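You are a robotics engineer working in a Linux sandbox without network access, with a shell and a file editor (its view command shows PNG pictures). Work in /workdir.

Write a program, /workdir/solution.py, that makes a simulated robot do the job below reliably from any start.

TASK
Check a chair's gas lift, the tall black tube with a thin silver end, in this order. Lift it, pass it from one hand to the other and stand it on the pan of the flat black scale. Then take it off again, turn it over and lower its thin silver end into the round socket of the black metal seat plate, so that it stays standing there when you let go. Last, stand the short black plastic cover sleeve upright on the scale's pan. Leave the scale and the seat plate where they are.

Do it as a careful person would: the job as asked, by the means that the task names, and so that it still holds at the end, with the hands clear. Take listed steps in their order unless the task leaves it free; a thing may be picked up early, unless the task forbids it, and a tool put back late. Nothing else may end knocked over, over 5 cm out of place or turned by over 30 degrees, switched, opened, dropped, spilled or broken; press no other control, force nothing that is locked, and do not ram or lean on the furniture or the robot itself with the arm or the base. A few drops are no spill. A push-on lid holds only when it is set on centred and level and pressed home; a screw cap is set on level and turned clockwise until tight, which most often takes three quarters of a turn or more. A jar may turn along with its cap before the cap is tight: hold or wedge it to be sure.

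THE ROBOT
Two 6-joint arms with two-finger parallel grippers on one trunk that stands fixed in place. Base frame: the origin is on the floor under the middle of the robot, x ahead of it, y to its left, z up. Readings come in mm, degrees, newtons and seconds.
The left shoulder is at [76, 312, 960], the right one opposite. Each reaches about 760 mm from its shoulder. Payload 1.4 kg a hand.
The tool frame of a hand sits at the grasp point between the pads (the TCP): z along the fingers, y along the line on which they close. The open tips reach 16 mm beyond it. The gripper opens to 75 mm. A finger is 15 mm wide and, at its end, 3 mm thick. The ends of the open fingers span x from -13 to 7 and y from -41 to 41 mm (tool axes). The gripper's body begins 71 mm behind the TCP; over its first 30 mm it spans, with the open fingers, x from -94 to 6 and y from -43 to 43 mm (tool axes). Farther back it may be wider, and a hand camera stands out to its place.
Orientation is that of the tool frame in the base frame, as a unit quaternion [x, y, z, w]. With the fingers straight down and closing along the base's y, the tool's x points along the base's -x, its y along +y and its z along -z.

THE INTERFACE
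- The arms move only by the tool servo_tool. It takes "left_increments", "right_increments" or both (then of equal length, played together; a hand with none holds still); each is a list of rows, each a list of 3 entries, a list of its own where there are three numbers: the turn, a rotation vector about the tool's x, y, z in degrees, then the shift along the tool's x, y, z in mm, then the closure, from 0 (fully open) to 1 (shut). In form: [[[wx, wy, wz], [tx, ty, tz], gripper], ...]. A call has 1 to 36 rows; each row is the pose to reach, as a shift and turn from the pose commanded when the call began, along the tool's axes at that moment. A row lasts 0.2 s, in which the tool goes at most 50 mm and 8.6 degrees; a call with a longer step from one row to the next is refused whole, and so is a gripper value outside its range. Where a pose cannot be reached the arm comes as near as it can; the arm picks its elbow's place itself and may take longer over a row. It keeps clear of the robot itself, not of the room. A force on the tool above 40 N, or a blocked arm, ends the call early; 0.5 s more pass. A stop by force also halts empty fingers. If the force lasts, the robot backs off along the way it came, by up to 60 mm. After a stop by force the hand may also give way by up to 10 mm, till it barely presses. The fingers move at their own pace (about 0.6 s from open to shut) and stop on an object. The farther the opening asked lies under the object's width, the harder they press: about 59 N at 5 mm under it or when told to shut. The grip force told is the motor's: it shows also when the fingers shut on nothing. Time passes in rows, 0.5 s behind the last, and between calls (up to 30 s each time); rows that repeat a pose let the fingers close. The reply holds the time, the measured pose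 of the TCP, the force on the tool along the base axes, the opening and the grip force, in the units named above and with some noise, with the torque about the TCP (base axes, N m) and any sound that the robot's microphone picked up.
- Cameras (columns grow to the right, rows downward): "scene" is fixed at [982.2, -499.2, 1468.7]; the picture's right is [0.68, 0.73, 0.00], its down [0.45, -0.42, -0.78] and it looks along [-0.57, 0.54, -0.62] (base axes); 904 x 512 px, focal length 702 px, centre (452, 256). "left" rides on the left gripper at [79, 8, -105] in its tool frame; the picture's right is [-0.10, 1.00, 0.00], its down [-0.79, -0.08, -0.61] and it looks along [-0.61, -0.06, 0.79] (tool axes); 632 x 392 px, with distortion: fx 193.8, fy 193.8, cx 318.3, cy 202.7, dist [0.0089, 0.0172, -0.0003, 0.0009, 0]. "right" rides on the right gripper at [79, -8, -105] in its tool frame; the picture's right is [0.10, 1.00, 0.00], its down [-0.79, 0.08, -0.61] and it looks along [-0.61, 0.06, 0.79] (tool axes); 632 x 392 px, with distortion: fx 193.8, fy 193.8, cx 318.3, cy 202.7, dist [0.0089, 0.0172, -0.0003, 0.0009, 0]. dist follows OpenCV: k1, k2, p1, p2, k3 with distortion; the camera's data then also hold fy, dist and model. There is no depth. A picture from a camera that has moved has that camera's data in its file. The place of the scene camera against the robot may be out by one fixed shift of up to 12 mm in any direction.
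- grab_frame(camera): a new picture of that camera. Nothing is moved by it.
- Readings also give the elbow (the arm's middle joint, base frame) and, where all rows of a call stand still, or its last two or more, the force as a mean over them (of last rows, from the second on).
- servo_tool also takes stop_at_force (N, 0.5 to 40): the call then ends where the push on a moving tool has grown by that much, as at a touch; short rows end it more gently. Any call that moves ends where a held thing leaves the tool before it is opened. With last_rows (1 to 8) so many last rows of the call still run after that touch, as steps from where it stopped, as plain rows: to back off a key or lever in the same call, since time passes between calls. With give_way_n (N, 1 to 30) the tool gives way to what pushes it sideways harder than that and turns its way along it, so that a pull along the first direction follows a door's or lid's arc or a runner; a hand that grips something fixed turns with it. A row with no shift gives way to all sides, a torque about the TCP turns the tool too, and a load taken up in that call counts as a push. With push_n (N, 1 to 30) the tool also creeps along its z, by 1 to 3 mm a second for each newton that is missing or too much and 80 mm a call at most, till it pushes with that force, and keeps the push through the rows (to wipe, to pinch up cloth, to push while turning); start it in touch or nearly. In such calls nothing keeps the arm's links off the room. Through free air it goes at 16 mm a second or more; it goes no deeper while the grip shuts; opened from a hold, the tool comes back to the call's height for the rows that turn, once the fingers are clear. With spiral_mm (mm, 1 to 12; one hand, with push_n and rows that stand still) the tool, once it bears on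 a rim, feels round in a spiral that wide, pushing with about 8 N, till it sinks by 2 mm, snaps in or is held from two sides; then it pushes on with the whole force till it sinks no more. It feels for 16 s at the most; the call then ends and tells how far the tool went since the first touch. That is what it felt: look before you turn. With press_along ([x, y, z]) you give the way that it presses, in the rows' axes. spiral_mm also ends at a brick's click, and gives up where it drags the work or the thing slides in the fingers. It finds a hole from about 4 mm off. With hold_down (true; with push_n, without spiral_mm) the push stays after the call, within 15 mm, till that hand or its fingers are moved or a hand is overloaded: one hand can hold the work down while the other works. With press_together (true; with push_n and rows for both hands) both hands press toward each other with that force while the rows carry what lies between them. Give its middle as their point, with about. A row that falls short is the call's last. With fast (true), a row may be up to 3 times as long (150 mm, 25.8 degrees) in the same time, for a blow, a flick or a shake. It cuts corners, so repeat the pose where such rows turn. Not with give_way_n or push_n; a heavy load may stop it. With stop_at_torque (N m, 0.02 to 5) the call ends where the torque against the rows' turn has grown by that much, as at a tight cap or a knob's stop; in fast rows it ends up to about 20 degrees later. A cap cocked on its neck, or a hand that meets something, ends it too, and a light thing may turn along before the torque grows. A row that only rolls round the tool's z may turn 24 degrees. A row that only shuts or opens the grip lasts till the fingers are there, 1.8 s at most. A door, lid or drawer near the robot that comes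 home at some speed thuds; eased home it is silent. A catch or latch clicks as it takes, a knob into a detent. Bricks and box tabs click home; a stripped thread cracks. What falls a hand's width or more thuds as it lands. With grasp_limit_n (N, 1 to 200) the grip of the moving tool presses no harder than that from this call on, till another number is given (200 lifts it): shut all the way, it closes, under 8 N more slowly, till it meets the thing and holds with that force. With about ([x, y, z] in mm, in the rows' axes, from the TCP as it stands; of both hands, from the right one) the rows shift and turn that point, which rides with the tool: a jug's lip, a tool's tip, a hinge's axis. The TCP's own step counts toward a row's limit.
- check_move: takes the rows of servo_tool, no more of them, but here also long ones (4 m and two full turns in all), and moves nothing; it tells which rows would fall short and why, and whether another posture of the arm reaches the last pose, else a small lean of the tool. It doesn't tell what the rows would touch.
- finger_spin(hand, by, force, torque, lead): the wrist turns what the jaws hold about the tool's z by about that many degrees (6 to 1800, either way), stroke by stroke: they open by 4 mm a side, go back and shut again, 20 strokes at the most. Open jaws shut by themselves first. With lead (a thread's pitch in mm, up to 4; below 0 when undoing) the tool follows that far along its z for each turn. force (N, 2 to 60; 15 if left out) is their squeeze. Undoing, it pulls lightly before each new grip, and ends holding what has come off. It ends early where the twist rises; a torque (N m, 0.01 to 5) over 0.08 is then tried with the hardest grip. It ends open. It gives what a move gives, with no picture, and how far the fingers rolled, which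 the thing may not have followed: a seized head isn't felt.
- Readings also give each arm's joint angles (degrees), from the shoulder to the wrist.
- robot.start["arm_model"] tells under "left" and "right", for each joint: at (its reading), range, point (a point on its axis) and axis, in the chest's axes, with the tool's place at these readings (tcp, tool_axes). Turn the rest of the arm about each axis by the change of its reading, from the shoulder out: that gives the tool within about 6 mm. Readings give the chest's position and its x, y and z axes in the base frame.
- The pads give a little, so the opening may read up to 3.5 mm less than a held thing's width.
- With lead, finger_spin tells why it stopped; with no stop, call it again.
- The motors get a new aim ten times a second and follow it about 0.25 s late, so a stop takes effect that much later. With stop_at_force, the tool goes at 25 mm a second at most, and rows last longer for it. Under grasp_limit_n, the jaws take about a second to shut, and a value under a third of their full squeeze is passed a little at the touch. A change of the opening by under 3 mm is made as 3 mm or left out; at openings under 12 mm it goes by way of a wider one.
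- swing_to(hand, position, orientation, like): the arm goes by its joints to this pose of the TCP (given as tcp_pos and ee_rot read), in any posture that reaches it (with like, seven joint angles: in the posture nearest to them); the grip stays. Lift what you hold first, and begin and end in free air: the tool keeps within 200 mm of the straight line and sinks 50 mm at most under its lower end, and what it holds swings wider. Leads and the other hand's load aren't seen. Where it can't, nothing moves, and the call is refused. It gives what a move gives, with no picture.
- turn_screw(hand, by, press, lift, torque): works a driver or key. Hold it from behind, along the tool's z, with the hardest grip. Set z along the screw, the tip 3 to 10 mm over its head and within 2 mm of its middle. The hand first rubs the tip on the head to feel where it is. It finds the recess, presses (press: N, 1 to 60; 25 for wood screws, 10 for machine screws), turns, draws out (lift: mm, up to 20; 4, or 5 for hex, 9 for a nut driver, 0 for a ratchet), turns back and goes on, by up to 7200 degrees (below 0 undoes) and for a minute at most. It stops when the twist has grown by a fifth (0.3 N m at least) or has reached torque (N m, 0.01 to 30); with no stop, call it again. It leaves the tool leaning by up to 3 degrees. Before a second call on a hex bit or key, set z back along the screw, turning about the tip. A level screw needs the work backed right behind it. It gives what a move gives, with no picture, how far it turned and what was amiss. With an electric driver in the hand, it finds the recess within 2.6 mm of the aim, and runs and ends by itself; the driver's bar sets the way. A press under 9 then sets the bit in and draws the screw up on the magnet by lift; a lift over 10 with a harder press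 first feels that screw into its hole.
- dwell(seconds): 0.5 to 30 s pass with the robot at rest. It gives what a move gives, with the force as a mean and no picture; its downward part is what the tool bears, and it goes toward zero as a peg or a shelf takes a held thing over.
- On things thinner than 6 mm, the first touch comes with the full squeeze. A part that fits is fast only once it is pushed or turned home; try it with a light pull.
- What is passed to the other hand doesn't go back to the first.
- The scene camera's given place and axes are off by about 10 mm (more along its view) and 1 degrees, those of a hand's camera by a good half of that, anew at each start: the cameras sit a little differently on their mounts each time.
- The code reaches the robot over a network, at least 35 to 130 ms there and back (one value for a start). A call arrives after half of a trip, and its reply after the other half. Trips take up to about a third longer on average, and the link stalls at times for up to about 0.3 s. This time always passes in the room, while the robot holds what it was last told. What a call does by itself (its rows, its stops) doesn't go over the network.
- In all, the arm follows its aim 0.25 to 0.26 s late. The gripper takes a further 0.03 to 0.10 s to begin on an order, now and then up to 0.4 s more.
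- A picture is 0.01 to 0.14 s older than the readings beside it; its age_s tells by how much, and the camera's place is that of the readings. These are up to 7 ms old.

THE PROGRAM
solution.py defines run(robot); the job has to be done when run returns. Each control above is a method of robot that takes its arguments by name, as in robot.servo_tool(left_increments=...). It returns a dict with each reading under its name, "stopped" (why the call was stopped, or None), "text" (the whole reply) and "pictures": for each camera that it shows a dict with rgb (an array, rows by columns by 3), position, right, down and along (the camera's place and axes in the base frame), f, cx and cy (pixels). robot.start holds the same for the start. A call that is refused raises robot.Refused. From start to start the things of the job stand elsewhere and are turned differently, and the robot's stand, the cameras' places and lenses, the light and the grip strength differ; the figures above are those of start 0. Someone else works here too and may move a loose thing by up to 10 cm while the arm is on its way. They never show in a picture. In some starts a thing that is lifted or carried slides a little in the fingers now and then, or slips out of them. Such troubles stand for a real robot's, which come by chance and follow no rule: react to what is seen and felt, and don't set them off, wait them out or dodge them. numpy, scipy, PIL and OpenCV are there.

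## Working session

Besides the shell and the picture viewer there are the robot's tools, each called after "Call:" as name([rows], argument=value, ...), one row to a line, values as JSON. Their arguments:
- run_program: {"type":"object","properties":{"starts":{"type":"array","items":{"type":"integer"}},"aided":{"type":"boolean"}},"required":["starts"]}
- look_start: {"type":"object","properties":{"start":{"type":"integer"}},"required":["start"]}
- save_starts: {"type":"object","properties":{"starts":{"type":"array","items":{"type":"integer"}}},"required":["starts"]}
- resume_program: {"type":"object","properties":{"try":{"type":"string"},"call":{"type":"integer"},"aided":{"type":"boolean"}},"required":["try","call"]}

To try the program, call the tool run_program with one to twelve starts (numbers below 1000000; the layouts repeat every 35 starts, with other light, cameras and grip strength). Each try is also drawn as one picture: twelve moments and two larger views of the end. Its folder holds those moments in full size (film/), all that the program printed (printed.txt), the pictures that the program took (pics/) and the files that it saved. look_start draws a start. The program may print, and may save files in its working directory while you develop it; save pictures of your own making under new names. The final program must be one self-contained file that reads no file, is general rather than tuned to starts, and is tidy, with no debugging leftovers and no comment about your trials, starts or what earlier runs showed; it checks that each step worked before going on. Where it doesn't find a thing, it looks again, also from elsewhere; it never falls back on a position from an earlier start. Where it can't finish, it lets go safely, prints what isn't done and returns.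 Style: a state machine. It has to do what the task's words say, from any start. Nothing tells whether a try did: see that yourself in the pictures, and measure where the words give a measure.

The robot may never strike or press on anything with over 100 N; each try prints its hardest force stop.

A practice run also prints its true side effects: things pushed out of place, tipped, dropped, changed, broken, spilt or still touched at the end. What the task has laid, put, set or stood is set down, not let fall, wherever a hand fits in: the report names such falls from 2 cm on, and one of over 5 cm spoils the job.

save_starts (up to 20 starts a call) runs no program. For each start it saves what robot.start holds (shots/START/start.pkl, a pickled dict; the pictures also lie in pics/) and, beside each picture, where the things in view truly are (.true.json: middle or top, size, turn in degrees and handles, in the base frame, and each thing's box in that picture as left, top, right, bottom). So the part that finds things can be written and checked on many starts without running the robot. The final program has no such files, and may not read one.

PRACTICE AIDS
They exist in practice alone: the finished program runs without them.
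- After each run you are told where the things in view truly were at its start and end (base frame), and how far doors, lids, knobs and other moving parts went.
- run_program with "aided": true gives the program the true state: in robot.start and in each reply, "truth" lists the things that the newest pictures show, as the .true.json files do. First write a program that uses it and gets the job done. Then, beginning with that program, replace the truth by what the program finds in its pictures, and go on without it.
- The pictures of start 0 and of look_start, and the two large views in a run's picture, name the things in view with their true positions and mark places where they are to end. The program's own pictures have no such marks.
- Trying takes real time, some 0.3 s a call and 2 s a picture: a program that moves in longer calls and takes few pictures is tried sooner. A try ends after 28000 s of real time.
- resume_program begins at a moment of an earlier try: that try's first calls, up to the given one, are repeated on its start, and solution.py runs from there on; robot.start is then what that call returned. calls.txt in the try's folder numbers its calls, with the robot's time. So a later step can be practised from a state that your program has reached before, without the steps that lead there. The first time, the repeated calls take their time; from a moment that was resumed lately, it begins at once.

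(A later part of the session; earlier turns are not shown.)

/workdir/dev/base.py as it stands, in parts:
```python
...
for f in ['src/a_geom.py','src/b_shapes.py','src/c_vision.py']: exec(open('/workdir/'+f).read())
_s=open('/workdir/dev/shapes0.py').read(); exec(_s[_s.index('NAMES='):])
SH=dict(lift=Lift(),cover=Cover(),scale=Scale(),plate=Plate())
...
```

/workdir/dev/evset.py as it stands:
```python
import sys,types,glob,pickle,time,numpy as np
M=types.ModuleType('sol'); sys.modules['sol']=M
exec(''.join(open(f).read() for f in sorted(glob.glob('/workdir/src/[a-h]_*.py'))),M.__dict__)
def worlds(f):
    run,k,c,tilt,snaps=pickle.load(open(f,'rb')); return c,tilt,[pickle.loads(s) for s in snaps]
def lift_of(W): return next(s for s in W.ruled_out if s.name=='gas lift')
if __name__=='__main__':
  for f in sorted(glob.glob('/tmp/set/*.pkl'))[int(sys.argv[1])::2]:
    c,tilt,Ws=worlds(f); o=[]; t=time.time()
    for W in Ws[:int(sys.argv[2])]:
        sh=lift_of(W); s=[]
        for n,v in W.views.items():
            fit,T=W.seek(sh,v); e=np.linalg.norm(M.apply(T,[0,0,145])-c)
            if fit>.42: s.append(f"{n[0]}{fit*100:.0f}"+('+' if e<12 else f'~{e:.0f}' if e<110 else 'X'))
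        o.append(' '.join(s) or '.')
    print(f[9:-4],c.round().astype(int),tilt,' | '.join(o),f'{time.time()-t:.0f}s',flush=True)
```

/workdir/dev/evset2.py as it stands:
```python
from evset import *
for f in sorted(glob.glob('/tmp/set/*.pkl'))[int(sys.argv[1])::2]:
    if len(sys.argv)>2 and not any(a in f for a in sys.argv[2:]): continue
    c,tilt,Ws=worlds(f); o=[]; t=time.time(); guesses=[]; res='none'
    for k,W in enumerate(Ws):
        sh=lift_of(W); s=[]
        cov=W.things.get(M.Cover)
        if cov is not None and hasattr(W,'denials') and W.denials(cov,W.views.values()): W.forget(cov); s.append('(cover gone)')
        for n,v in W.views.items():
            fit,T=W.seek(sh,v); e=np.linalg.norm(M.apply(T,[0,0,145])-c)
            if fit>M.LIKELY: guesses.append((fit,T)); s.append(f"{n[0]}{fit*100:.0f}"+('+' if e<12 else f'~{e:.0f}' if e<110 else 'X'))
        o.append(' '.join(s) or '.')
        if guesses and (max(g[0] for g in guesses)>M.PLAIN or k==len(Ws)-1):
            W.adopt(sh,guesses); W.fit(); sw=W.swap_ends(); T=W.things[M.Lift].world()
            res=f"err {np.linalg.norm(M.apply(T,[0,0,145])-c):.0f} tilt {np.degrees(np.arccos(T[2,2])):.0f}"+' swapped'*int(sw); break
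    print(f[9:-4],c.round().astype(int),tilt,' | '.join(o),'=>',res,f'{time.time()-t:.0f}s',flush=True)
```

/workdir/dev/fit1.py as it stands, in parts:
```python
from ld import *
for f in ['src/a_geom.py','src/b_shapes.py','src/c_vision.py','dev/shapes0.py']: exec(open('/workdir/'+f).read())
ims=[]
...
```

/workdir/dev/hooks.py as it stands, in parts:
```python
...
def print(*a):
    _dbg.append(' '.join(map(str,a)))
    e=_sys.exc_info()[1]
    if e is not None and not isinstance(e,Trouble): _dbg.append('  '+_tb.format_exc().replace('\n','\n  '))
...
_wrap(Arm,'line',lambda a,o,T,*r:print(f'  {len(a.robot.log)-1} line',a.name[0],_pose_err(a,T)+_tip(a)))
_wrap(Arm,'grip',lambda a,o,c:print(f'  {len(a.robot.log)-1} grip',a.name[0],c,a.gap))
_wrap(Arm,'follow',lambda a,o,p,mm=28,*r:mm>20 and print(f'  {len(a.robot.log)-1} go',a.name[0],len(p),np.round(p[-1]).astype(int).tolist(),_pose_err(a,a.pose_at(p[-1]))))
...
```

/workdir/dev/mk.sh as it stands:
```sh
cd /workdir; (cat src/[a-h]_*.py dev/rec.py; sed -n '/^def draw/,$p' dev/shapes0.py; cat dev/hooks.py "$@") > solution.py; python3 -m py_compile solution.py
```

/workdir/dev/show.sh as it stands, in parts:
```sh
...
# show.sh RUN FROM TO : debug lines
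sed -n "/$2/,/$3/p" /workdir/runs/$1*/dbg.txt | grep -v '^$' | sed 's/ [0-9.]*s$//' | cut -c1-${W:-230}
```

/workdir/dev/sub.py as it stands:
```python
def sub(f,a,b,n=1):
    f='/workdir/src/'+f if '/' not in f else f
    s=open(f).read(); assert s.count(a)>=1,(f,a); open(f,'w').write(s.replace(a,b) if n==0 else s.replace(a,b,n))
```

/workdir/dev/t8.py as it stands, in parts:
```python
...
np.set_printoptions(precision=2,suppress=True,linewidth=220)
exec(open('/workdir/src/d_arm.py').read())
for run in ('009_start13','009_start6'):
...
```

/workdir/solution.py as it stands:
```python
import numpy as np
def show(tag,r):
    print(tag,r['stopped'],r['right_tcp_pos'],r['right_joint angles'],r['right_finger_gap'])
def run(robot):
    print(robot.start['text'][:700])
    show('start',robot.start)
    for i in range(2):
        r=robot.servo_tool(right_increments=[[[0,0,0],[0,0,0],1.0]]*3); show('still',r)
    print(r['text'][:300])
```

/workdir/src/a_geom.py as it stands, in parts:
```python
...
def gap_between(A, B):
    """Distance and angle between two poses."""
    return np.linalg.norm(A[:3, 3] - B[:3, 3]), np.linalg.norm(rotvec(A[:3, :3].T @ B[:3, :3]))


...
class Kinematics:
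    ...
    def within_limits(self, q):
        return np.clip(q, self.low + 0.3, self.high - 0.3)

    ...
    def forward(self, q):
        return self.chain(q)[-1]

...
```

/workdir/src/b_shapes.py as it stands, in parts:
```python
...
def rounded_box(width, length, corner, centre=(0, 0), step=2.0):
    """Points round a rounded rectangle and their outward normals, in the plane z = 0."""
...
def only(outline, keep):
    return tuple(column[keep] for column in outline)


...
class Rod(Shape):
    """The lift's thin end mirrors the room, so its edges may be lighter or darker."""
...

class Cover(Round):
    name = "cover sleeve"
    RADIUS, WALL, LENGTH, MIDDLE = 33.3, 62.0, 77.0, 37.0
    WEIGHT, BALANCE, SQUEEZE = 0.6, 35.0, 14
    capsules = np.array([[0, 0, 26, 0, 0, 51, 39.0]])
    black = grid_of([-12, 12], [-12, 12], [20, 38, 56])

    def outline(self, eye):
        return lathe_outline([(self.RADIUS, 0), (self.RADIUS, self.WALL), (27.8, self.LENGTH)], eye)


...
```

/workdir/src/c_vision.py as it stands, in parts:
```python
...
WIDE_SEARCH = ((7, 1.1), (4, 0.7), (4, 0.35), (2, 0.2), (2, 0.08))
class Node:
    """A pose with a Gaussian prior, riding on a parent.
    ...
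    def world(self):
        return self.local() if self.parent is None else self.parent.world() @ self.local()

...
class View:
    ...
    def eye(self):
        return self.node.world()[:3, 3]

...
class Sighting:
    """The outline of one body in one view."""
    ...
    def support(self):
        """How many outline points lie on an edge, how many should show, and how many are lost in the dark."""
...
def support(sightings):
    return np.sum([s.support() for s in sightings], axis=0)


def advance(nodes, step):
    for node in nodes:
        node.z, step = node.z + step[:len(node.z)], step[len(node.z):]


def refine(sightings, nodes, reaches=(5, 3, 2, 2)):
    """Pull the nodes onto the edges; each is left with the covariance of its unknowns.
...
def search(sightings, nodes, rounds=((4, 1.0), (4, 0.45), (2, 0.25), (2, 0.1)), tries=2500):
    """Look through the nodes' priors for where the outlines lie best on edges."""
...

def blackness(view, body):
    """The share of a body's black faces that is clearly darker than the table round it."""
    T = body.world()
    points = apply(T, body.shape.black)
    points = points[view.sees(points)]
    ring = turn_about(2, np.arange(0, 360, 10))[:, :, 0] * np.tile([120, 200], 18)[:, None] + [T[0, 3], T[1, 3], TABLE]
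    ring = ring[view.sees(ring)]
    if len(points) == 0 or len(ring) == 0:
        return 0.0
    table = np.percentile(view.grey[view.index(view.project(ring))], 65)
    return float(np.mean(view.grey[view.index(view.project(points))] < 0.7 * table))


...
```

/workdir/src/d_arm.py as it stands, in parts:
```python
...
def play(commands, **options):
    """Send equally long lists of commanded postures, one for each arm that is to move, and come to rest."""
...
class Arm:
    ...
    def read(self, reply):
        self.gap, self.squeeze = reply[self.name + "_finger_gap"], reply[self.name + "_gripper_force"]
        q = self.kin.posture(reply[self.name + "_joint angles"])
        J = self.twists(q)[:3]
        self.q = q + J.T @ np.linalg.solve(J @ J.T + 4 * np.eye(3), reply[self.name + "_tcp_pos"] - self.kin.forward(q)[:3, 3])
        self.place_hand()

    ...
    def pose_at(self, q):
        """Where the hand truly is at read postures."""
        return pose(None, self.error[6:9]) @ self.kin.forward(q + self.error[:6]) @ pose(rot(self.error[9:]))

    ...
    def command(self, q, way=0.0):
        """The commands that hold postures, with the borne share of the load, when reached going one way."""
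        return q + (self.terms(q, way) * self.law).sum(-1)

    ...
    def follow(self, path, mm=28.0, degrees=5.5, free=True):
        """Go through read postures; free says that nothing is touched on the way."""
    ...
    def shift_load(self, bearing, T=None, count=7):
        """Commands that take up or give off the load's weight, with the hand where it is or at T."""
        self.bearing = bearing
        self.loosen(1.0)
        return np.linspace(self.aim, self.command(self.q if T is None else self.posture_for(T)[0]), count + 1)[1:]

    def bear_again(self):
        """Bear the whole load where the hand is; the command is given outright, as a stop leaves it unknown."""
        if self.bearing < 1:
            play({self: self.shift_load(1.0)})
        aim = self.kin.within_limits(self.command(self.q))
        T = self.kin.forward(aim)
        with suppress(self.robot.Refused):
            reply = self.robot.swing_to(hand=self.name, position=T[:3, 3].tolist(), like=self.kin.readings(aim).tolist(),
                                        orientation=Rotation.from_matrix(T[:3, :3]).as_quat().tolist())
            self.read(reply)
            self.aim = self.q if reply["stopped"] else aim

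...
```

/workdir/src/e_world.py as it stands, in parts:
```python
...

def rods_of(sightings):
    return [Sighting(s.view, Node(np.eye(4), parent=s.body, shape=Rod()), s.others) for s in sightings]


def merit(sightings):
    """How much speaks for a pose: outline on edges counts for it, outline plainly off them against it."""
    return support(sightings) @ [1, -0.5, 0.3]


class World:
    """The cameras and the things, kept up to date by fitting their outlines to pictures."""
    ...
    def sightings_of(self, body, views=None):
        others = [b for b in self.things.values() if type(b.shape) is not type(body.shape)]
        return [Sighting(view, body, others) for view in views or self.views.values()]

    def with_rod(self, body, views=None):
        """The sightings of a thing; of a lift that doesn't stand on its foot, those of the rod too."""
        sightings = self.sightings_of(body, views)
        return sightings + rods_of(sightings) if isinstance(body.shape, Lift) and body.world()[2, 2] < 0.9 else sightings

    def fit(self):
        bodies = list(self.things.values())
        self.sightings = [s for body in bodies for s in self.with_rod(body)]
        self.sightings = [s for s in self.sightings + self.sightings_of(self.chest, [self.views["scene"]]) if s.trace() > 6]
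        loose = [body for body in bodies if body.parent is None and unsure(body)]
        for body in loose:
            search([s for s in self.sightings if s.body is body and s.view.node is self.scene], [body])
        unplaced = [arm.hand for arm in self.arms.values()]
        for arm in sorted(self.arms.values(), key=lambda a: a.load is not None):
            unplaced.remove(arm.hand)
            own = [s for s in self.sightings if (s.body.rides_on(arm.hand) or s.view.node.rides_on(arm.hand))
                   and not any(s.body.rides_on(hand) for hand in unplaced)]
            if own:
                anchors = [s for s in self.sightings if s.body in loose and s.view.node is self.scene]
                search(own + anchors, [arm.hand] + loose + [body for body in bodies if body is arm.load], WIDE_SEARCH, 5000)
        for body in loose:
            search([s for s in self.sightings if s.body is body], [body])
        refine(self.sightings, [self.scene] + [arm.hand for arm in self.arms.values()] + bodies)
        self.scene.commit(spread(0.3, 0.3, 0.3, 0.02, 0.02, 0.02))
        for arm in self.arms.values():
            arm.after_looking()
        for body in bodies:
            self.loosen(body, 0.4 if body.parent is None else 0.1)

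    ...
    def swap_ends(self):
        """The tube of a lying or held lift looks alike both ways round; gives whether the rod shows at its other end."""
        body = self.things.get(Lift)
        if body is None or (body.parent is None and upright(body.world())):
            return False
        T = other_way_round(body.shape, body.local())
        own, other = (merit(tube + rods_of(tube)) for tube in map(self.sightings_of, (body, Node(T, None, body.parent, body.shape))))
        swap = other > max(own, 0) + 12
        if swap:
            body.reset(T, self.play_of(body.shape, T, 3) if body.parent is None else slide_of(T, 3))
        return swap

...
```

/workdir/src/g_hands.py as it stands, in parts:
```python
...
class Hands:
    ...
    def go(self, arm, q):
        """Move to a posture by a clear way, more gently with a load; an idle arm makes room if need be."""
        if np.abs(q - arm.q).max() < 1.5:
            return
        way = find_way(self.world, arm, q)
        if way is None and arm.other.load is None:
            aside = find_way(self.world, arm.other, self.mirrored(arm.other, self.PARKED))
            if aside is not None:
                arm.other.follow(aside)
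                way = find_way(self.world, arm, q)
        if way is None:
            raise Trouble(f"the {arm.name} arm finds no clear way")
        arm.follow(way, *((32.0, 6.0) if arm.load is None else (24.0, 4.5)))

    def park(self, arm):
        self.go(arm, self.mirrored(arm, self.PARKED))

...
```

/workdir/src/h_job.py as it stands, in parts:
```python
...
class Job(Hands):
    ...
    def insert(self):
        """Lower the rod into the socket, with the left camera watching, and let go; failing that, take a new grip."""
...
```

View /tmp/m.png

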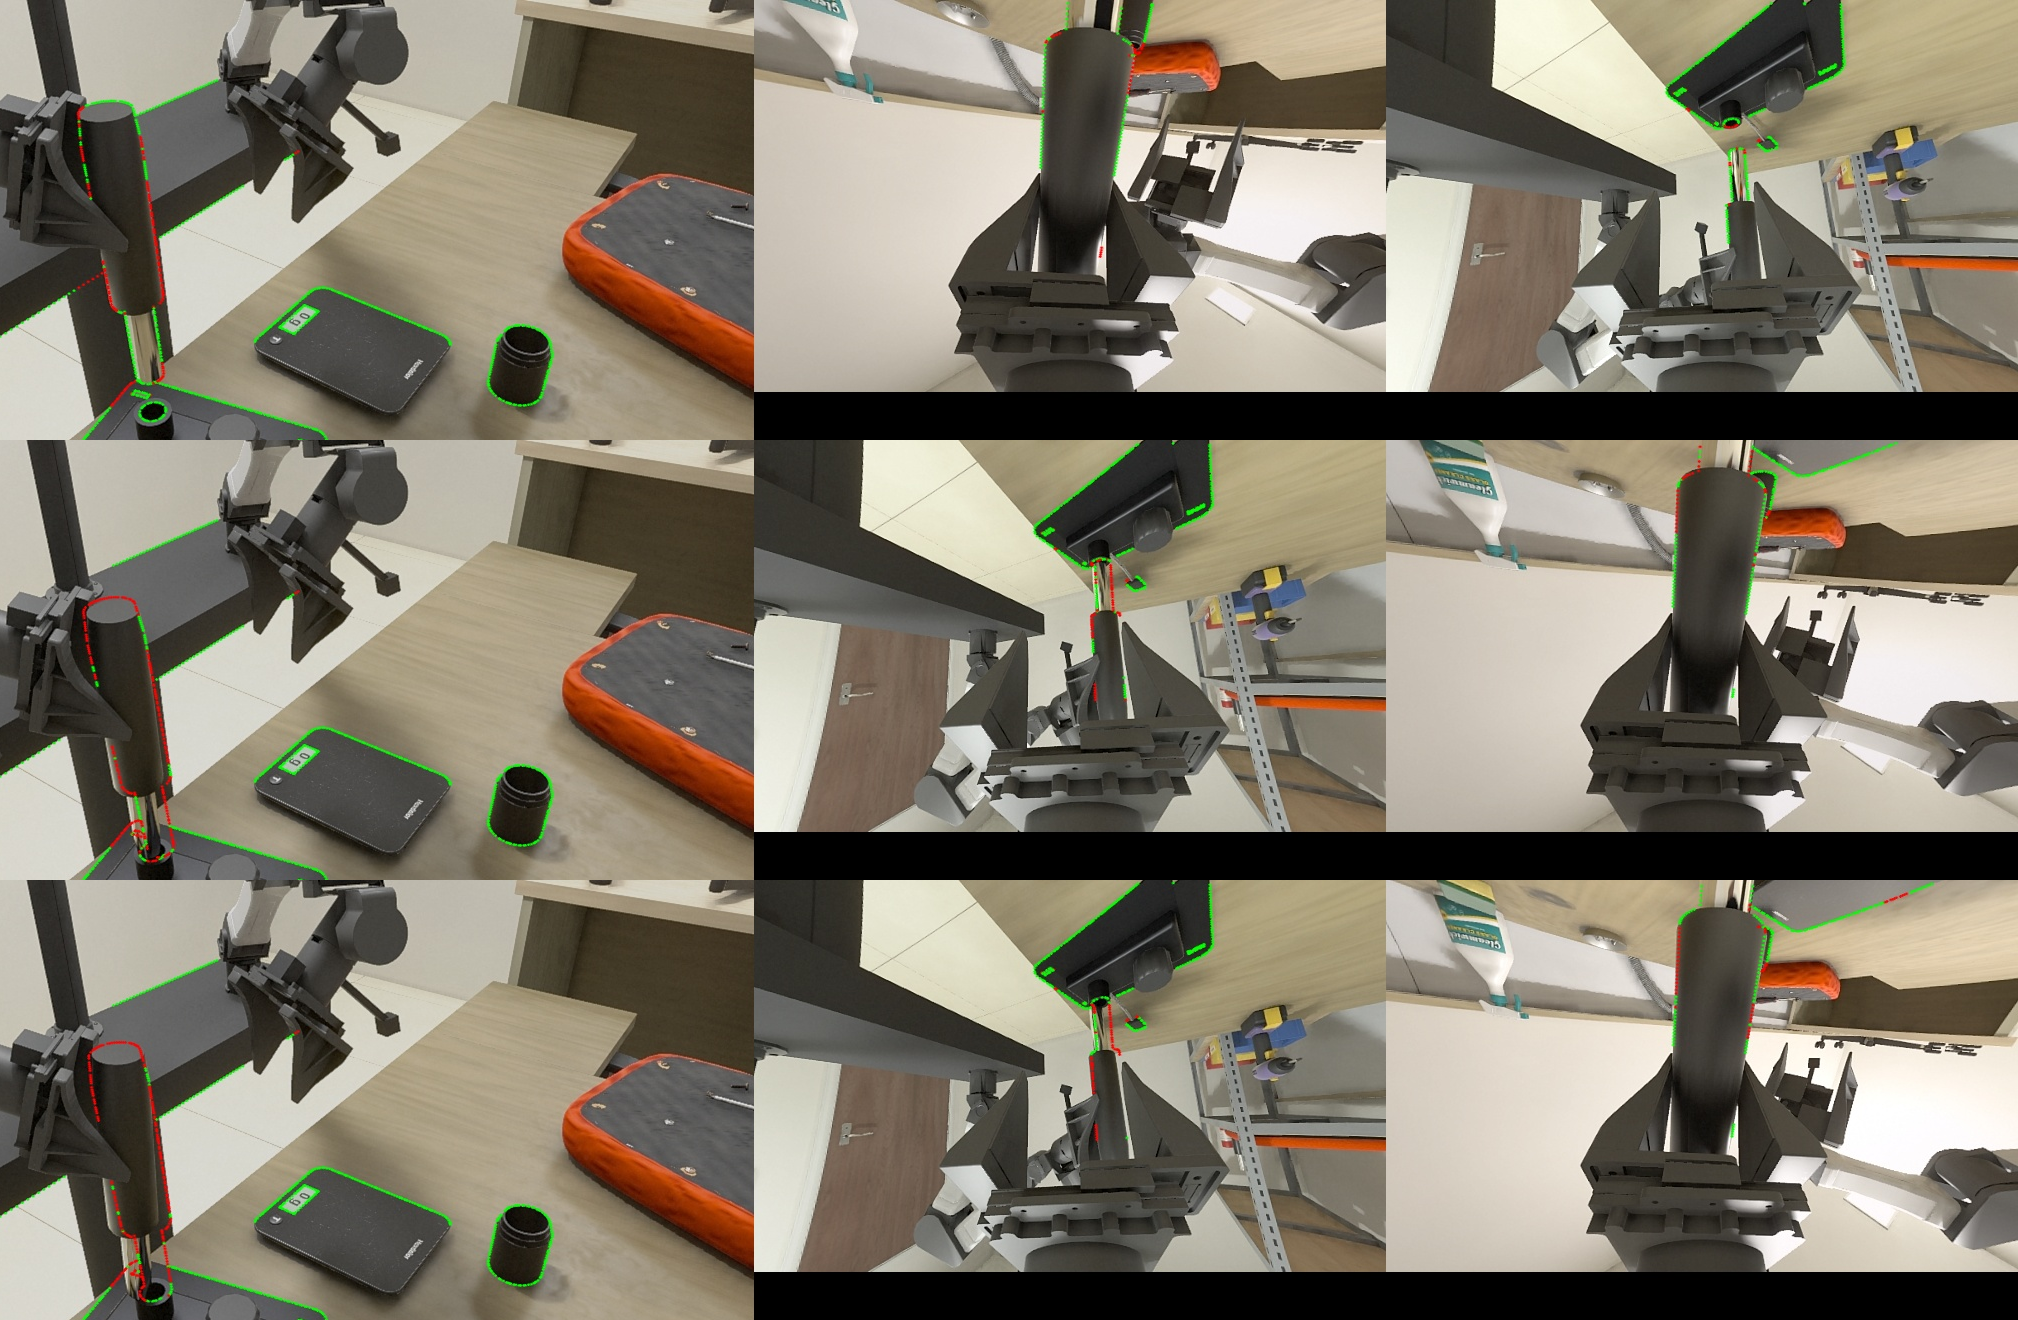

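```bash
cd /workdir && cp -r src src_w12a && cat > /tmp/e3.py <<'EOF'
import sys; sys.path.insert(0,'/workdir/dev')
from sub import sub
sub('d_arm.py','''    def bear_again(self):
        """Bear the whole load where the hand is; the command is given outright, as a stop leaves it unknown."""
        if self.bearing < 1:
            play({self: self.shift_load(1.0)})
        aim = self.kin.within_limits(self.command(self.q))
        T = self.kin.forward(aim)
''','''    def bear_again(self):
        """Bear the whole load where the hand is."""
        if self.bearing < 1:
            play({self: self.shift_load(1.0)})
        self.insist(self.kin.within_limits(self.command(self.q)))

    def insist(self, aim):
        """Give a command outright: rows only add to the last one, and a stop leaves that unknown."""
        T = self.kin.forward(aim)
''')
sub('g_hands.py','''        arm.follow(way, *((32.0, 6.0) if arm.load is None else (24.0, 4.5)))
''','''        arm.follow(way, *((32.0, 6.0) if arm.load is None else (24.0, 4.5)))
        if (np.array(gap_between(arm.hand.world(), arm.pose_at(q))) > (12, 3)).any():
            arm.insist(arm.aim)
''')
sub('b_shapes.py','''class Cover(Round):''','''class Foot(Shape):
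    """The lift's flat end catches the light when it is turned up."""

    RIM, either_way = rounded_box(43.62, 43.62, 21.8), True

    def outline(self, eye):
        points, normals = self.RIM
        return only((points, np.cross(UP, normals), -normals), np.full(len(points), eye[2] < -20))


class Cover(Round):''')
sub('e_world.py','''def rods_of(sightings):
    return [Sighting(s.view, Node(np.eye(4), parent=s.body, shape=Rod()), s.others) for s in sightings]


def merit(sightings):
    """How much speaks for a pose: outline on edges counts for it, outline plainly off them against it."""
    return support(sightings) @ [1, -0.5, 0.3]
''','''def parts_of(sightings, shape):
    return [Sighting(s.view, Node(np.eye(4), parent=s.body, shape=shape), s.others) for s in sightings]
''')
sub('e_world.py','''    def with_rod(self, body, views=None):
        """The sightings of a thing; of a lift that doesn't stand on its foot, those of the rod too."""
        sightings = self.sightings_of(body, views)
        return sightings + rods_of(sightings) if isinstance(body.shape, Lift) and body.world()[2, 2] < 0.9 else sightings
''','''    def with_ends(self, body, views=None):
        """The sightings of a thing; of a lift that doesn't stand on its foot, those of its ends too."""
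        sightings, up = self.sightings_of(body, views), body.world()[2, 2]
        ends = [Rod()] * int(up < 0.9) + [Foot()] * int(up < -0.7) if isinstance(body.shape, Lift) else []
        return sightings + [part for end in ends for part in parts_of(sightings, end)]
''')
sub('e_world.py','with_rod','with_ends',0)
sub('e_world.py','''        own, other = (merit(tube + rods_of(tube)) for tube in map(self.sightings_of, (body, Node(T, None, body.parent, body.shape))))
''','''        tubes = [self.sightings_of(node) for node in (body, Node(T, None, body.parent, body.shape))]
        own, other = (merit(tube + parts_of(tube, Rod())) for tube in tubes)
''')
sub('e_world.py','''search(own + anchors, [arm.hand] + loose + [body for body in bodies if body is arm.load], WIDE_SEARCH, 5000)''',
'''search_twice(own + anchors, [arm.hand] + loose + [body for body in bodies if body is arm.load])''')
sub('c_vision.py','''def advance(nodes, step):''','''def merit(sightings):
    """How much speaks for a pose: outline on edges counts for it, outline plainly off them against it."""
    return support(sightings) @ [1, -0.5, 0.3]


def advance(nodes, step):''')
sub('c_vision.py','''def blackness(view, body):''','''def search_twice(sightings, nodes):
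    """Search far and near, and keep the better outcome: a far search may be lured off by a strong false edge."""
    start, outcomes = np.concatenate([k.z for k in nodes]), []
    for rounds in (WIDE_SEARCH, WIDE_SEARCH[2:]):
        search(sightings, nodes, rounds, 5000)
        refine(sightings, nodes, (3, 2))
        z = np.concatenate([k.z for k in nodes])
        outcomes.append((merit(sightings) - z @ z / 2, z - start))
        advance(nodes, start - z)
    advance(nodes, max(outcomes, key=lambda outcome: outcome[0])[1])


def blackness(view, body):''')
EOF
python3 /tmp/e3.py; sed -i 's/with_rod/with_ends/g' dev/*.py; grep -n "rods_of\|with_rod" src/*.py; sed -i "s/^_wrap(Arm,'grip'/_wrap(Arm,'insist',lambda a,o,c:print(f'  {len(a.robot.log)-1} insist',a.name[0],a.robot.log[-1][0],a.robot.log[-1][2].get('stopped'),_f(a.q-c)))\n&/" dev/hooks.py; sh dev/mk.sh; cd dev; timeout 300 python3 fake.py 0 2>&1 | tail -3; sed -n '/^def draw/,$p' shapes0.py; df -h /workdir /tmp | tail -2
```

```text
0 l:235/40/6 e43 | r:128/18/-2 e39 | @472,40 e39 c0 | r:128/18/-2 e39 | @492,-494 e18 | r:112/-11/-2 e20 | FETCH [-70.  59.] lean 153 | @401,-254 e15 | l:51/26/3 e15 | @472,40 e34 c0 20s
def draw(view,sightings,z=2,g=.7,box=None):
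    a=cv2.resize(((view.rgb/255.)**g*255).astype(np.uint8),None,fx=z,fy=z,interpolation=cv2.INTER_CUBIC)
    for s in sightings:
        if s.view is view:
            s.measure(2)
            for u,e,c in zip(s.uv,s.edge,s.clarity):
                ok=np.linalg.norm(u-e)<1 and c>.25
                cv2.circle(a,tuple(((u+.5)*z*16-8).astype(int)),12,(0,255,0) if ok else (255,0,0),-1,cv2.LINE_AA,4)
    return a if box is None else a[box[1]*z:box[3]*z,box[0]*z:box[2]*z]
/dev/vda        252G  4.2G   77G   6% /
/dev/vda        252G  4.2G   77G   6% /
```

```bash
cd /workdir/dev && timeout 200 python3 evset2.py 0 026_ 033_start80 242_142 && cp ../solution.py /tmp/sol_dev.py
```

```text
026_start41_125 [ 724 -586  740] 90 s75+ l48X r64~97 => err 1 tilt 90 10s
033_start80_89 [539 161 746] 97 s62+ l70+ => err 1 tilt 97 9s
039_start242_142 [ 527 -619  740] 90 s87+ r69+ => err 1 tilt 90 10s
```

Call:
run_program(starts=[122,126,218,222,78,221,219,208], aided=true)

```text
start 122: the program ran to its end; ended at 418 s after 203 calls; force stops 0; side effects: none; picture: runs/042_start122/film.png
truly, at the start (base frame, mm): gas lift middle [489.0, 236.0, 860.0], turned -167.0 degrees; parts scale pan top [500.0, -10.0, 733.0], turned -90.0 degrees; gas lift socket top [386.0, -279.0, 746.0], turned -76.0 degrees; gas lift cover middle [729.0, -3.0, 746.0], turned 130.0 degrees; parts scale tare button middle [396.0, -65.0, 734.0], slid to -0.0 (shut 0.0, open 2.0); tilt tension knob middle [480.0, -256.0, 764.0], turned to 0.0 degrees (shut 0.0, open 720.0); seat plate middle [430.0, -268.0, 746.0], turned -76.0 degrees; parts scale middle [482.0, -10.0, 724.0], turned -90.0 degrees; height lever middle [429.0, -455.0, 746.0], turned to -0.0 degrees (shut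 0.0, open 6.0)
truly, at the end (base frame, mm): gas lift middle [386.0, -279.0, 891.0], turned -153.0 degrees; gas lift socket top [386.0, -279.0, 746.0], turned -76.0 degrees; gas lift cover middle [505.0, -15.0, 764.0], turned 109.0 degrees; height lever middle [429.0, -455.0, 746.0], turned to -0.0 degrees (shut 0.0, open 6.0)
truly, parts that move: parts scale tare button slides from 0 (shut) to 2 (open) mm: -0 at the start, -0 to -0 on the way, -0 at the end; tilt tension knob turns from 0 (shut) to 720 (open) degrees: 0 at the start, 0 to 0 on the way, 0 at the end; height lever turns from 0 (shut) to 6 (open) degrees: -0 at the start, -0 to -0 on the way, -0 at the end; inner sleeve of the cover slides from 0 (shut) to 46 (open) mm: -0 at the start, -0 to -0 on the way, -0 at the end; middle sleeve of the cover slides from 0 (shut) to 46 (open) mm: -0 at the start, -0 to -0 on the way, -0 at the end; driver bit turns from 0 (shut) to 360 (open) degrees: -0 at the start, -0 to -0 on the way, -0 at the end; driver trigger slides from 0 (shut) to 7 (open) mm: -0 at the start, -0 to -0 on the way, -0 at the end; top drawer slides from 0 (shut) to 380 (open) mm: 0 at the start, 0 to 0 on the way, 0 at the end
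OK

start 126: the program ran to its end; ended at 395 s after 194 calls; force stops 0; side effects: none; picture: runs/042_start126/film.png
truly, at the start (base frame, mm): gas lift middle [296.0, 139.0, 860.0], turned 27.0 degrees; parts scale pan top [408.0, -29.0, 733.0], turned -90.0 degrees; gas lift socket top [496.0, -328.0, 746.0], turned 52.0 degrees; gas lift cover middle [611.0, -28.0, 746.0], turned 33.0 degrees; parts scale tare button middle [304.0, -84.0, 734.0], slid to -0.0 (shut 0.0, open 2.0); tilt tension knob middle [419.0, -268.0, 764.0], turned to 0.0 degrees (shut 0.0, open 720.0); parts scale middle [390.0, -29.0, 724.0], turned -90.0 degrees; seat plate middle [460.0, -300.0, 746.0], turned 52.0 degrees; height lever middle [606.0, -184.0, 746.0], turned to -0.0 degrees (shut 0.0, open 6.0); inner sleeve of the cover middle [611.0, -28.0, 762.0], slid to -0.0 (shut 0.0, open 46.0); middle sleeve of the cover middle [611.0, -28.0, 754.0], slid to -0.0 (shut 0.0, open 46.0)
truly, at the end (base frame, mm): gas lift middle [496.0, -328.0, 892.0], turned 23.0 degrees; gas lift socket top [496.0, -328.0, 746.0], turned 52.0 degrees; gas lift cover middle [414.0, -35.0, 764.0], turned 17.0 degrees; tilt tension knob middle [419.0, -268.0, 764.0], turned to 0.0 degrees (shut 0.0, open 720.0)
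truly, parts that move: parts scale tare button slides from 0 (shut) to 2 (open) mm: -0 at the start, -0 to -0 on the way, -0 at the end; tilt tension knob turns from 0 (shut) to 720 (open) degrees: 0 at the start, 0 to 0 on the way, 0 at the end; height lever turns from 0 (shut) to 6 (open) degrees: -0 at the start, -0 to -0 on the way, -0 at the end; inner sleeve of the cover slides from 0 (shut) to 46 (open) mm: -0 at the start, -0 to -0 on the way, -0 at the end; middle sleeve of the cover slides from 0 (shut) to 46 (open) mm: -0 at the start, -0 to -0 on the way, -0 at the end; driver bit turns from 0 (shut) to 360 (open) degrees: -0 at the start, -0 to -0 on the way, -0 at the end; top drawer slides from 0 (shut) to 380 (open) mm: 0 at the start, 0 to 0 on the way, 0 at the end; pack release turns from 0 (shut) to 12 (open) degrees: -0 at the start, -0 to -0 on the way, -0 at the end
OK

start 218: the program ran to its end; ended at 363 s after 184 calls; force stops 0; side effects: none; picture: runs/042_start218/film.png
truly, at the start (base frame, mm): gas lift middle [548.0, 73.0, 860.0], turned -37.0 degrees; parts scale pan top [508.0, -112.0, 733.0], turned -90.0 degrees; gas lift socket top [575.0, -340.0, 746.0], turned 97.0 degrees; gas lift cover middle [665.0, -61.0, 746.0], turned 24.0 degrees; tilt tension knob middle [478.0, -353.0, 764.0], turned to 0.0 degrees (shut 0.0, open 720.0); parts scale tare button middle [404.0, -167.0, 734.0], slid to -0.0 (shut 0.0, open 2.0); seat plate middle [530.0, -346.0, 746.0], turned 97.0 degrees; height lever middle [551.0, -161.0, 746.0], turned to -0.0 degrees (shut 0.0, open 6.0); parts scale middle [490.0, -112.0, 724.0], turned -90.0 degrees
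truly, at the end (base frame, mm): gas lift middle [574.0, -340.0, 892.0], turned 112.0 degrees; parts scale pan top [508.0, -112.0, 733.0], turned -90.0 degrees; gas lift socket top [574.0, -340.0, 746.0], turned 97.0 degrees; gas lift cover middle [491.0, -99.0, 764.0], turned 11.0 degrees; tilt tension knob middle [478.0, -353.0, 764.0], turned to 0.0 degrees (shut 0.0, open 720.0)
truly, parts that move: tilt tension knob turns from 0 (shut) to 720 (open) degrees: 0 at the start, 0 to 0 on the way, 0 at the end; parts scale tare button slides from 0 (shut) to 2 (open) mm: -0 at the start, -0 to -0 on the way, -0 at the end; height lever turns from 0 (shut) to 6 (open) degrees: -0 at the start, -0 to -0 on the way, -0 at the end; inner sleeve of the cover slides from 0 (shut) to 46 (open) mm: -0 at the start, -0 to -0 on the way, -0 at the end; middle sleeve of the cover slides from 0 (shut) to 46 (open) mm: -0 at the start, -0 to -0 on the way, -0 at the end; top drawer slides from 0 (shut) to 380 (open) mm: 0 at the start, 0 to 0 on the way, 0 at the end; driver trigger slides from 0 (shut) to 7 (open) mm: -0 at the start, -0 to -0 on the way, -0 at the end; pack release turns from 0 (shut) to 12 (open) degrees: -0 at the start, -0 to -0 on the way, -0 at the end
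OK

start 222: the program ran to its end; ended at 705 s after 352 calls; force stops 0; side effects: none; picture: runs/042_start222/film.png
truly, at the start (base frame, mm): gas lift middle [573.0, 299.0, 860.0], turned 96.0 degrees; parts scale pan top [563.0, 40.0, 733.0], turned -90.0 degrees; gas lift socket top [528.0, -289.0, 746.0], turned -26.0 degrees; gas lift cover middle [727.0, 43.0, 746.0], turned -97.0 degrees; parts scale tare button middle [459.0, -15.0, 734.0], slid to -0.0 (shut 0.0, open 2.0); tilt tension knob middle [571.0, -201.0, 764.0], turned to 0.0 degrees (shut 0.0, open 720.0); seat plate middle [548.0, -248.0, 746.0], turned -26.0 degrees; parts scale middle [545.0, 40.0, 724.0], turned -90.0 degrees
truly, at the end (base frame, mm): gas lift middle [528.0, -289.0, 892.0], turned -10.0 degrees; gas lift socket top [528.0, -289.0, 746.0], turned -26.0 degrees; gas lift cover middle [569.0, 42.0, 764.0], turned -74.0 degrees
truly, parts that move: parts scale tare button slides from 0 (shut) to 2 (open) mm: -0 at the start, -0 to -0 on the way, -0 at the end; tilt tension knob turns from 0 (shut) to 720 (open) degrees: 0 at the start, 0 to 0 on the way, 0 at the end; inner sleeve of the cover slides from 0 (shut) to 46 (open) mm: -0 at the start, -0 to -0 on the way, -0 at the end; middle sleeve of the cover slides from 0 (shut) to 46 (open) mm: -0 at the start, -0 to -0 on the way, -0 at the end; height lever turns from 0 (shut) to 6 (open) degrees: -0 at the start, -0 to -0 on the way, -0 at the end; driver bit turns from 0 (shut) to 360 (open) degrees: -0 at the start, -0 to -0 on the way, -0 at the end; pack release turns from 0 (shut) to 12 (open) degrees: -0 at the start, -0 to -0 on the way, -0 at the end; driver trigger slides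 from 0 (shut) to 7 (open) mm: -0 at the start, -0 to -0 on the way, -0 at the end
OK

start 78: the program ran to its end; ended at 445 s after 214 calls; force stops 0; side effects: none; picture: runs/042_start78/film.png
truly, at the start (base frame, mm): gas lift middle [548.0, 73.0, 860.0], turned -37.0 degrees; parts scale pan top [508.0, -112.0, 733.0], turned -90.0 degrees; gas lift socket top [575.0, -340.0, 746.0], turned 97.0 degrees; gas lift cover middle [665.0, -61.0, 746.0], turned 24.0 degrees; parts scale tare button middle [404.0, -167.0, 734.0], slid to -0.0 (shut 0.0, open 2.0); tilt tension knob middle [478.0, -353.0, 764.0], turned to 0.0 degrees (shut 0.0, open 720.0); parts scale middle [490.0, -112.0, 724.0], turned -90.0 degrees; height lever middle [551.0, -161.0, 746.0], turned to -0.0 degrees (shut 0.0, open 6.0); seat plate middle [530.0, -346.0, 746.0], turned 97.0 degrees; inner sleeve of the cover middle [665.0, -61.0, 762.0], slid to -0.0 (shut 0.0, open 46.0); middle sleeve of the cover middle [665.0, -61.0, 754.0], slid to -0.0 (shut 0.0, open 46.0)
truly, at the end (base frame, mm): gas lift middle [574.0, -340.0, 891.0], turned 80.0 degrees; parts scale pan top [508.0, -112.0, 733.0], turned -90.0 degrees; gas lift socket top [574.0, -340.0, 746.0], turned 97.0 degrees; gas lift cover middle [492.0, -101.0, 764.0], turned 11.0 degrees; tilt tension knob middle [478.0, -353.0, 764.0], turned to 0.0 degrees (shut 0.0, open 720.0)
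truly, parts that move: parts scale tare button slides from 0 (shut) to 2 (open) mm: -0 at the start, -0 to -0 on the way, -0 at the end; tilt tension knob turns from 0 (shut) to 720 (open) degrees: 0 at the start, 0 to 0 on the way, 0 at the end; height lever turns from 0 (shut) to 6 (open) degrees: -0 at the start, -0 to -0 on the way, -0 at the end; inner sleeve of the cover slides from 0 (shut) to 46 (open) mm: -0 at the start, -0 to -0 on the way, -0 at the end; middle sleeve of the cover slides from 0 (shut) to 46 (open) mm: -0 at the start, -0 to -0 on the way, -0 at the end; front right armrest hole slides from 0 (shut) to 0 (open) mm: -0 at the start, -0 to -0 on the way, -0 at the end; top drawer slides from 0 (shut) to 380 (open) mm: 0 at the start, 0 to 0 on the way, 0 at the end; middle drawer slides from 0 (shut) to 380 (open) mm: 0 at the start, 0 to 0 on the way, 0 at the end
Trouble in take_lift: stopped in row 7 (right hand): the held thing left the tool; the commanded pose is now t
OK

start 221: the program ran to its end; ended at 440 s after 210 calls; force stops 0; side effects: none; picture: runs/042_start221/film.png
truly, at the start (base frame, mm): gas lift middle [411.0, 218.0, 860.0], turned -108.0 degrees; parts scale pan top [493.0, 40.0, 733.0], turned -90.0 degrees; gas lift socket top [415.0, -256.0, 746.0], turned -16.0 degrees; gas lift cover middle [730.0, -67.0, 746.0], turned 85.0 degrees; tilt tension knob middle [443.0, -163.0, 764.0], turned to 0.0 degrees (shut 0.0, open 720.0); parts scale tare button middle [389.0, -15.0, 734.0], slid to -0.0 (shut 0.0, open 2.0); seat plate middle [428.0, -213.0, 746.0], turned -16.0 degrees; parts scale middle [475.0, 40.0, 724.0], turned -90.0 degrees; height lever middle [589.0, -307.0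, 746.0], turned to -0.0 degrees (shut 0.0, open 6.0)
truly, at the end (base frame, mm): gas lift middle [416.0, -256.0, 891.0], turned -132.0 degrees; parts scale pan top [493.0, 40.0, 733.0], turned -90.0 degrees; gas lift socket top [416.0, -256.0, 746.0], turned -17.0 degrees; gas lift cover middle [500.0, 45.0, 764.0], turned 98.0 degrees
truly, parts that move: tilt tension knob turns from 0 (shut) to 720 (open) degrees: 0 at the start, 0 to 0 on the way, 0 at the end; parts scale tare button slides from 0 (shut) to 2 (open) mm: -0 at the start, -0 to -0 on the way, -0 at the end; height lever turns from 0 (shut) to 6 (open) degrees: -0 at the start, -0 to -0 on the way, -0 at the end; inner sleeve of the cover slides from 0 (shut) to 46 (open) mm: -0 at the start, -0 to -0 on the way, -0 at the end; middle sleeve of the cover slides from 0 (shut) to 46 (open) mm: -0 at the start, -0 to -0 on the way, -0 at the end; driver bit turns from 0 (shut) to 360 (open) degrees: -0 at the start, -0 to -0 on the way, -0 at the end; top drawer slides from 0 (shut) to 380 (open) mm: 0 at the start, 0 to 0 on the way, 0 at the end; pack release turns from 0 (shut) to 12 (open) degrees: -0 at the start, -0 to -0 on the way, -0 at the end
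OK

start 219: the program ran to its end; ended at 450 s after 208 calls; force stops 0; side effects: none; picture: runs/042_start219/film.png
truly, at the start (base frame, mm): gas lift middle [522.0, 141.0, 860.0], turned 66.0 degrees; parts scale pan top [542.0, -10.0, 733.0], turned -90.0 degrees; gas lift socket top [435.0, -271.0, 746.0], turned -112.0 degrees; gas lift cover middle [759.0, -15.0, 746.0], turned 162.0 degrees; parts scale tare button middle [438.0, -65.0, 734.0], slid to -0.0 (shut 0.0, open 2.0); seat plate middle [477.0, -288.0, 746.0], turned -112.0 degrees; tilt tension knob middle [525.0, -308.0, 764.0], turned to 0.0 degrees (shut 0.0, open 720.0); height lever middle [367.0, -439.0, 746.0], turned to -0.0 degrees (shut 0.0, open 6.0); parts scale middle [524.0, -10.0, 724.0], turned -90.0 degrees
truly, at the end (base frame, mm): gas lift middle [435.0, -271.0, 889.0], turned 0.0 degrees; gas lift socket top [435.0, -271.0, 746.0], turned -112.0 degrees; gas lift cover middle [547.0, -16.0, 764.0], turned 147.0 degrees; height lever middle [366.0, -439.0, 746.0], turned to -0.0 degrees (shut 0.0, open 6.0)
truly, parts that move: parts scale tare button slides from 0 (shut) to 2 (open) mm: -0 at the start, -0 to -0 on the way, -0 at the end; tilt tension knob turns from 0 (shut) to 720 (open) degrees: 0 at the start, 0 to 0 on the way, 0 at the end; height lever turns from 0 (shut) to 6 (open) degrees: -0 at the start, -0 to -0 on the way, -0 at the end; inner sleeve of the cover slides from 0 (shut) to 46 (open) mm: -0 at the start, -0 to -0 on the way, -0 at the end; middle sleeve of the cover slides from 0 (shut) to 46 (open) mm: -0 at the start, -0 to -0 on the way, -0 at the end; pack release turns from 0 (shut) to 12 (open) degrees: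 -0 at the start, -0 to -0 on the way, -0 at the end
OK

start 208: the program ran to its end; ended at 386 s after 183 calls; force stops 0; side effects: none; picture: runs/042_start208/film.png
truly, at the start (base frame, mm): gas lift middle [506.0, 207.0, 860.0], turned -54.0 degrees; parts scale pan top [505.0, -10.0, 733.0], turned -90.0 degrees; gas lift socket top [422.0, -263.0, 746.0], turned -159.0 degrees; gas lift cover middle [682.0, -125.0, 746.0], turned 160.0 degrees; parts scale tare button middle [401.0, -65.0, 734.0], slid to -0.0 (shut 0.0, open 2.0); height lever middle [253.0, -329.0, 746.0], turned to -0.0 degrees (shut 0.0, open 6.0); seat plate middle [438.0, -305.0, 746.0], turned -159.0 degrees; parts scale middle [487.0, -10.0, 724.0], turned -90.0 degrees; tilt tension knob middle [457.0, -354.0, 764.0], turned to 0.0 degrees (shut 0.0, open 720.0); inner sleeve of the cover middle [682.0, -125.0, 762.0], slid to -0.0 (shut 0.0, open 46.0); middle sleeve of the cover middle [682.0, -125.0, 754.0], slid to -0.0 (shut 0.0, open 46.0)
truly, at the end (base frame, mm): gas lift middle [422.0, -263.0, 890.0], turned 147.0 degrees; parts scale pan top [505.0, -10.0, 733.0], turned -90.0 degrees; gas lift socket top [422.0, -263.0, 746.0], turned -159.0 degrees; gas lift cover middle [510.0, -3.0, 764.0], turned -163.0 degrees; height lever middle [253.0, -328.0, 746.0], turned to -0.0 degrees (shut 0.0, open 6.0); tilt tension knob middle [457.0, -353.0, 764.0], turned to 0.0 degrees (shut 0.0, open 720.0); seat plate middle [438.0, -305.0, 746.0], turned -159.0 degrees
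truly, parts that move: parts scale tare button slides from 0 (shut) to 2 (open) mm: -0 at the start, -0 to -0 on the way, -0 at the end; height lever turns from 0 (shut) to 6 (open) degrees: -0 at the start, -0 to -0 on the way, -0 at the end; tilt tension knob turns from 0 (shut) to 720 (open) degrees: 0 at the start, 0 to 0 on the way, 0 at the end; inner sleeve of the cover slides from 0 (shut) to 46 (open) mm: -0 at the start, -0 to -0 on the way, -0 at the end; middle sleeve of the cover slides from 0 (shut) to 46 (open) mm: -0 at the start, -0 to -0 on the way, -0 at the end; driver bit turns from 0 (shut) to 360 (open) degrees: -0 at the start, -0 to -0 on the way, -0 at the end; pack release turns from 0 (shut) to 12 (open) degrees: -0 at the start, -0 to -0 on the way, -0 at the end; direction slide slides from 0 (shut) to 12 (open) mm: 0 at the start, 0 to 0 on the way, 0 at the end
OK
```

```bash
cd /workdir && cat > dev/ins.py <<'EOF'
import glob,re,sys,numpy as np
for f in sorted(glob.glob(f'/workdir/runs/{sys.argv[1]}*/dbg.txt')):
    txt=open(f).read(); print(f.split('/')[-2],'insists',txt.count(' insist '),end=' ')
    for blk in re.split(r'\nSTATE ',txt):
        L=[l for l in blk.split('\n') if l.startswith('  L') and ' tip ' in l and ' dip' in l]
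        if not blk.startswith('insert') or len(L)<2: continue
        E=np.array([[float(x) for x in e.groups()] for l in L if (e:=re.search(r't([\d.]+) err \[(\S+) (\S+) (\S+)\] (\d+)',l))])
        sh=np.array([[float(x) if x!='-' else np.nan for x in re.search(r'ga:(\S+)',l)[1].split('/')] for l in L[1:] if len(re.search(r'ga:(\S+)',l)[1].split('/'))==3])
        print('| looks',len(L),E[1:,1:4].mean(0).round(1) if len(E)>1 else '',np.nanmean(sh,0).round(),'tip',L[-2].split('tip ')[1].rsplit(' ',1)[0],end=' ')
    print()
EOF
python3 dev/ins.py 042 2>/dev/null; grep -v "^  find" runs/042_start222/dbg.txt | awk '/^STATE insert/{f=1} f' | grep -o "tip.*" | head -50 | tr '\n' ' ' | sed 's/ [0-9.]*s / /g; s/tip //g'; echo; ls runs/042_start222/v*.jpg | sed -n '40,44p'; grep -n "^STATE" runs/042_start222/dbg.txt
```

```text
042_start122 insists 0 | looks 5 [-0.3 -0.6  0.3] [53. 91. 87.] tip [-0.6 0.4 52.5] 
042_start126 insists 0 | looks 8 [-1.   0.2 -1.1] [57. 89. 93.] tip [-0.8 0.9 52.5] 
042_start208 insists 0 | looks 5 [ 0.  -0.8  0.2] [76. 88. 88.] tip [0.1 0.2 51.4] 
042_start218 insists 0 | looks 6 [-1.2 -0.6 -1.4] [69. 66. 89.] tip [0.1 0.8 51.2] 
042_start219 insists 0 | looks 6 [-0.4 -0.5 -0. ] [68. 90. 91.] tip [-0.5 -0.6 52.0] 
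042_start221 insists 0 | looks 6 [-0.3 -0.4 -0. ] [72. 87. 85.] tip [0.1 0.2 51.6] 
042_start222 insists 0 | looks 41 [ 1.6  2.6 -0.2] [86. 80. 91.] tip [1.7 -1.9 53.3] 
042_start78 insists 0 | looks 5 [-0.8 -0.6 -0.4] [55. 84. 89.] tip [-1.5 0.3 51.4] 
[1.9 0.1 115.1] [1.0 -2.2 67.1] [0.8 -1.0 67.2] [-0.5 -0.9 67.6] [-0.3 1.2 67.3] [7.4 1.9 61.9] [-1.1 -1.1 67.1] [-1.5 0.5 67.8] [7.4 0.9 61.9] [-0.8 -2.4 66.7] [-0.1 -1.1 66.8] [8.7 -0.6 62.1] [-1.0 0.2 66.6] [0.9 0.2 67.4] [0.7 1.3 67.6] [8.9 2.0 62.0] [-1.4 -0.1 67.4] [-2.6 -1.1 67.8] [-1.7 0.9 67.1] [-3.3 -0.1 66.8] [5.5 0.6 61.9] [0.3 0.1 66.9] [1.1 -1.5 67.4] [3.9 -0.6 61.8] [-1.9 1.7 65.2] [-1.2 1.7 67.0] [7.1 1.5 62.1] [-2.9 -0.7 67.1] [-2.5 -2.7 65.0] [-0.2 -1.1 66.7] [-1.1 -1.5 67.9] [5.6 -0.9 61.8] [1.4 0.4 66.4] [7.6 0.9 62.0] [-3.6 2.4 66.9] [-2.3 -0.1 68.2] [-2.5 1.1 67.1] [5.0 1.6 61.8] [-0.3 -2.3 66.6] [1.7 -1.9 53.3] [3.7 -2.0 32.1] [2.0 -1.9 30.8] [0.9 -1.3 31.0] 
runs/042_start222/v156.jpg
runs/042_start222/v160.jpg
runs/042_start222/v164.jpg
runs/042_start222/v168.jpg
runs/042_start222/v172.jpg
1:STATE survey 0 t 0.0
10:STATE search 5 t 0.0
19:STATE chart 11 t 0.0
24:STATE take_lift 17 t 20.4
38:STATE pass_over 35 t 52.0
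51:STATE weigh 58 t 92.8
62:STATE take_lift 74 t 128.3
72:STATE lay_down 87 t 145.5
82:STATE take_lift 102 t 182.2
93:STATE fetch_cover 117 t 212.4
108:STATE fetch_cover 137 t 277.2
111:STATE insert 137 t 277.2
159:STATE take_cover 313 t 619.5
174:STATE stand_cover 333 t 664.9
186:STATE inspect 347 t 691.3
```

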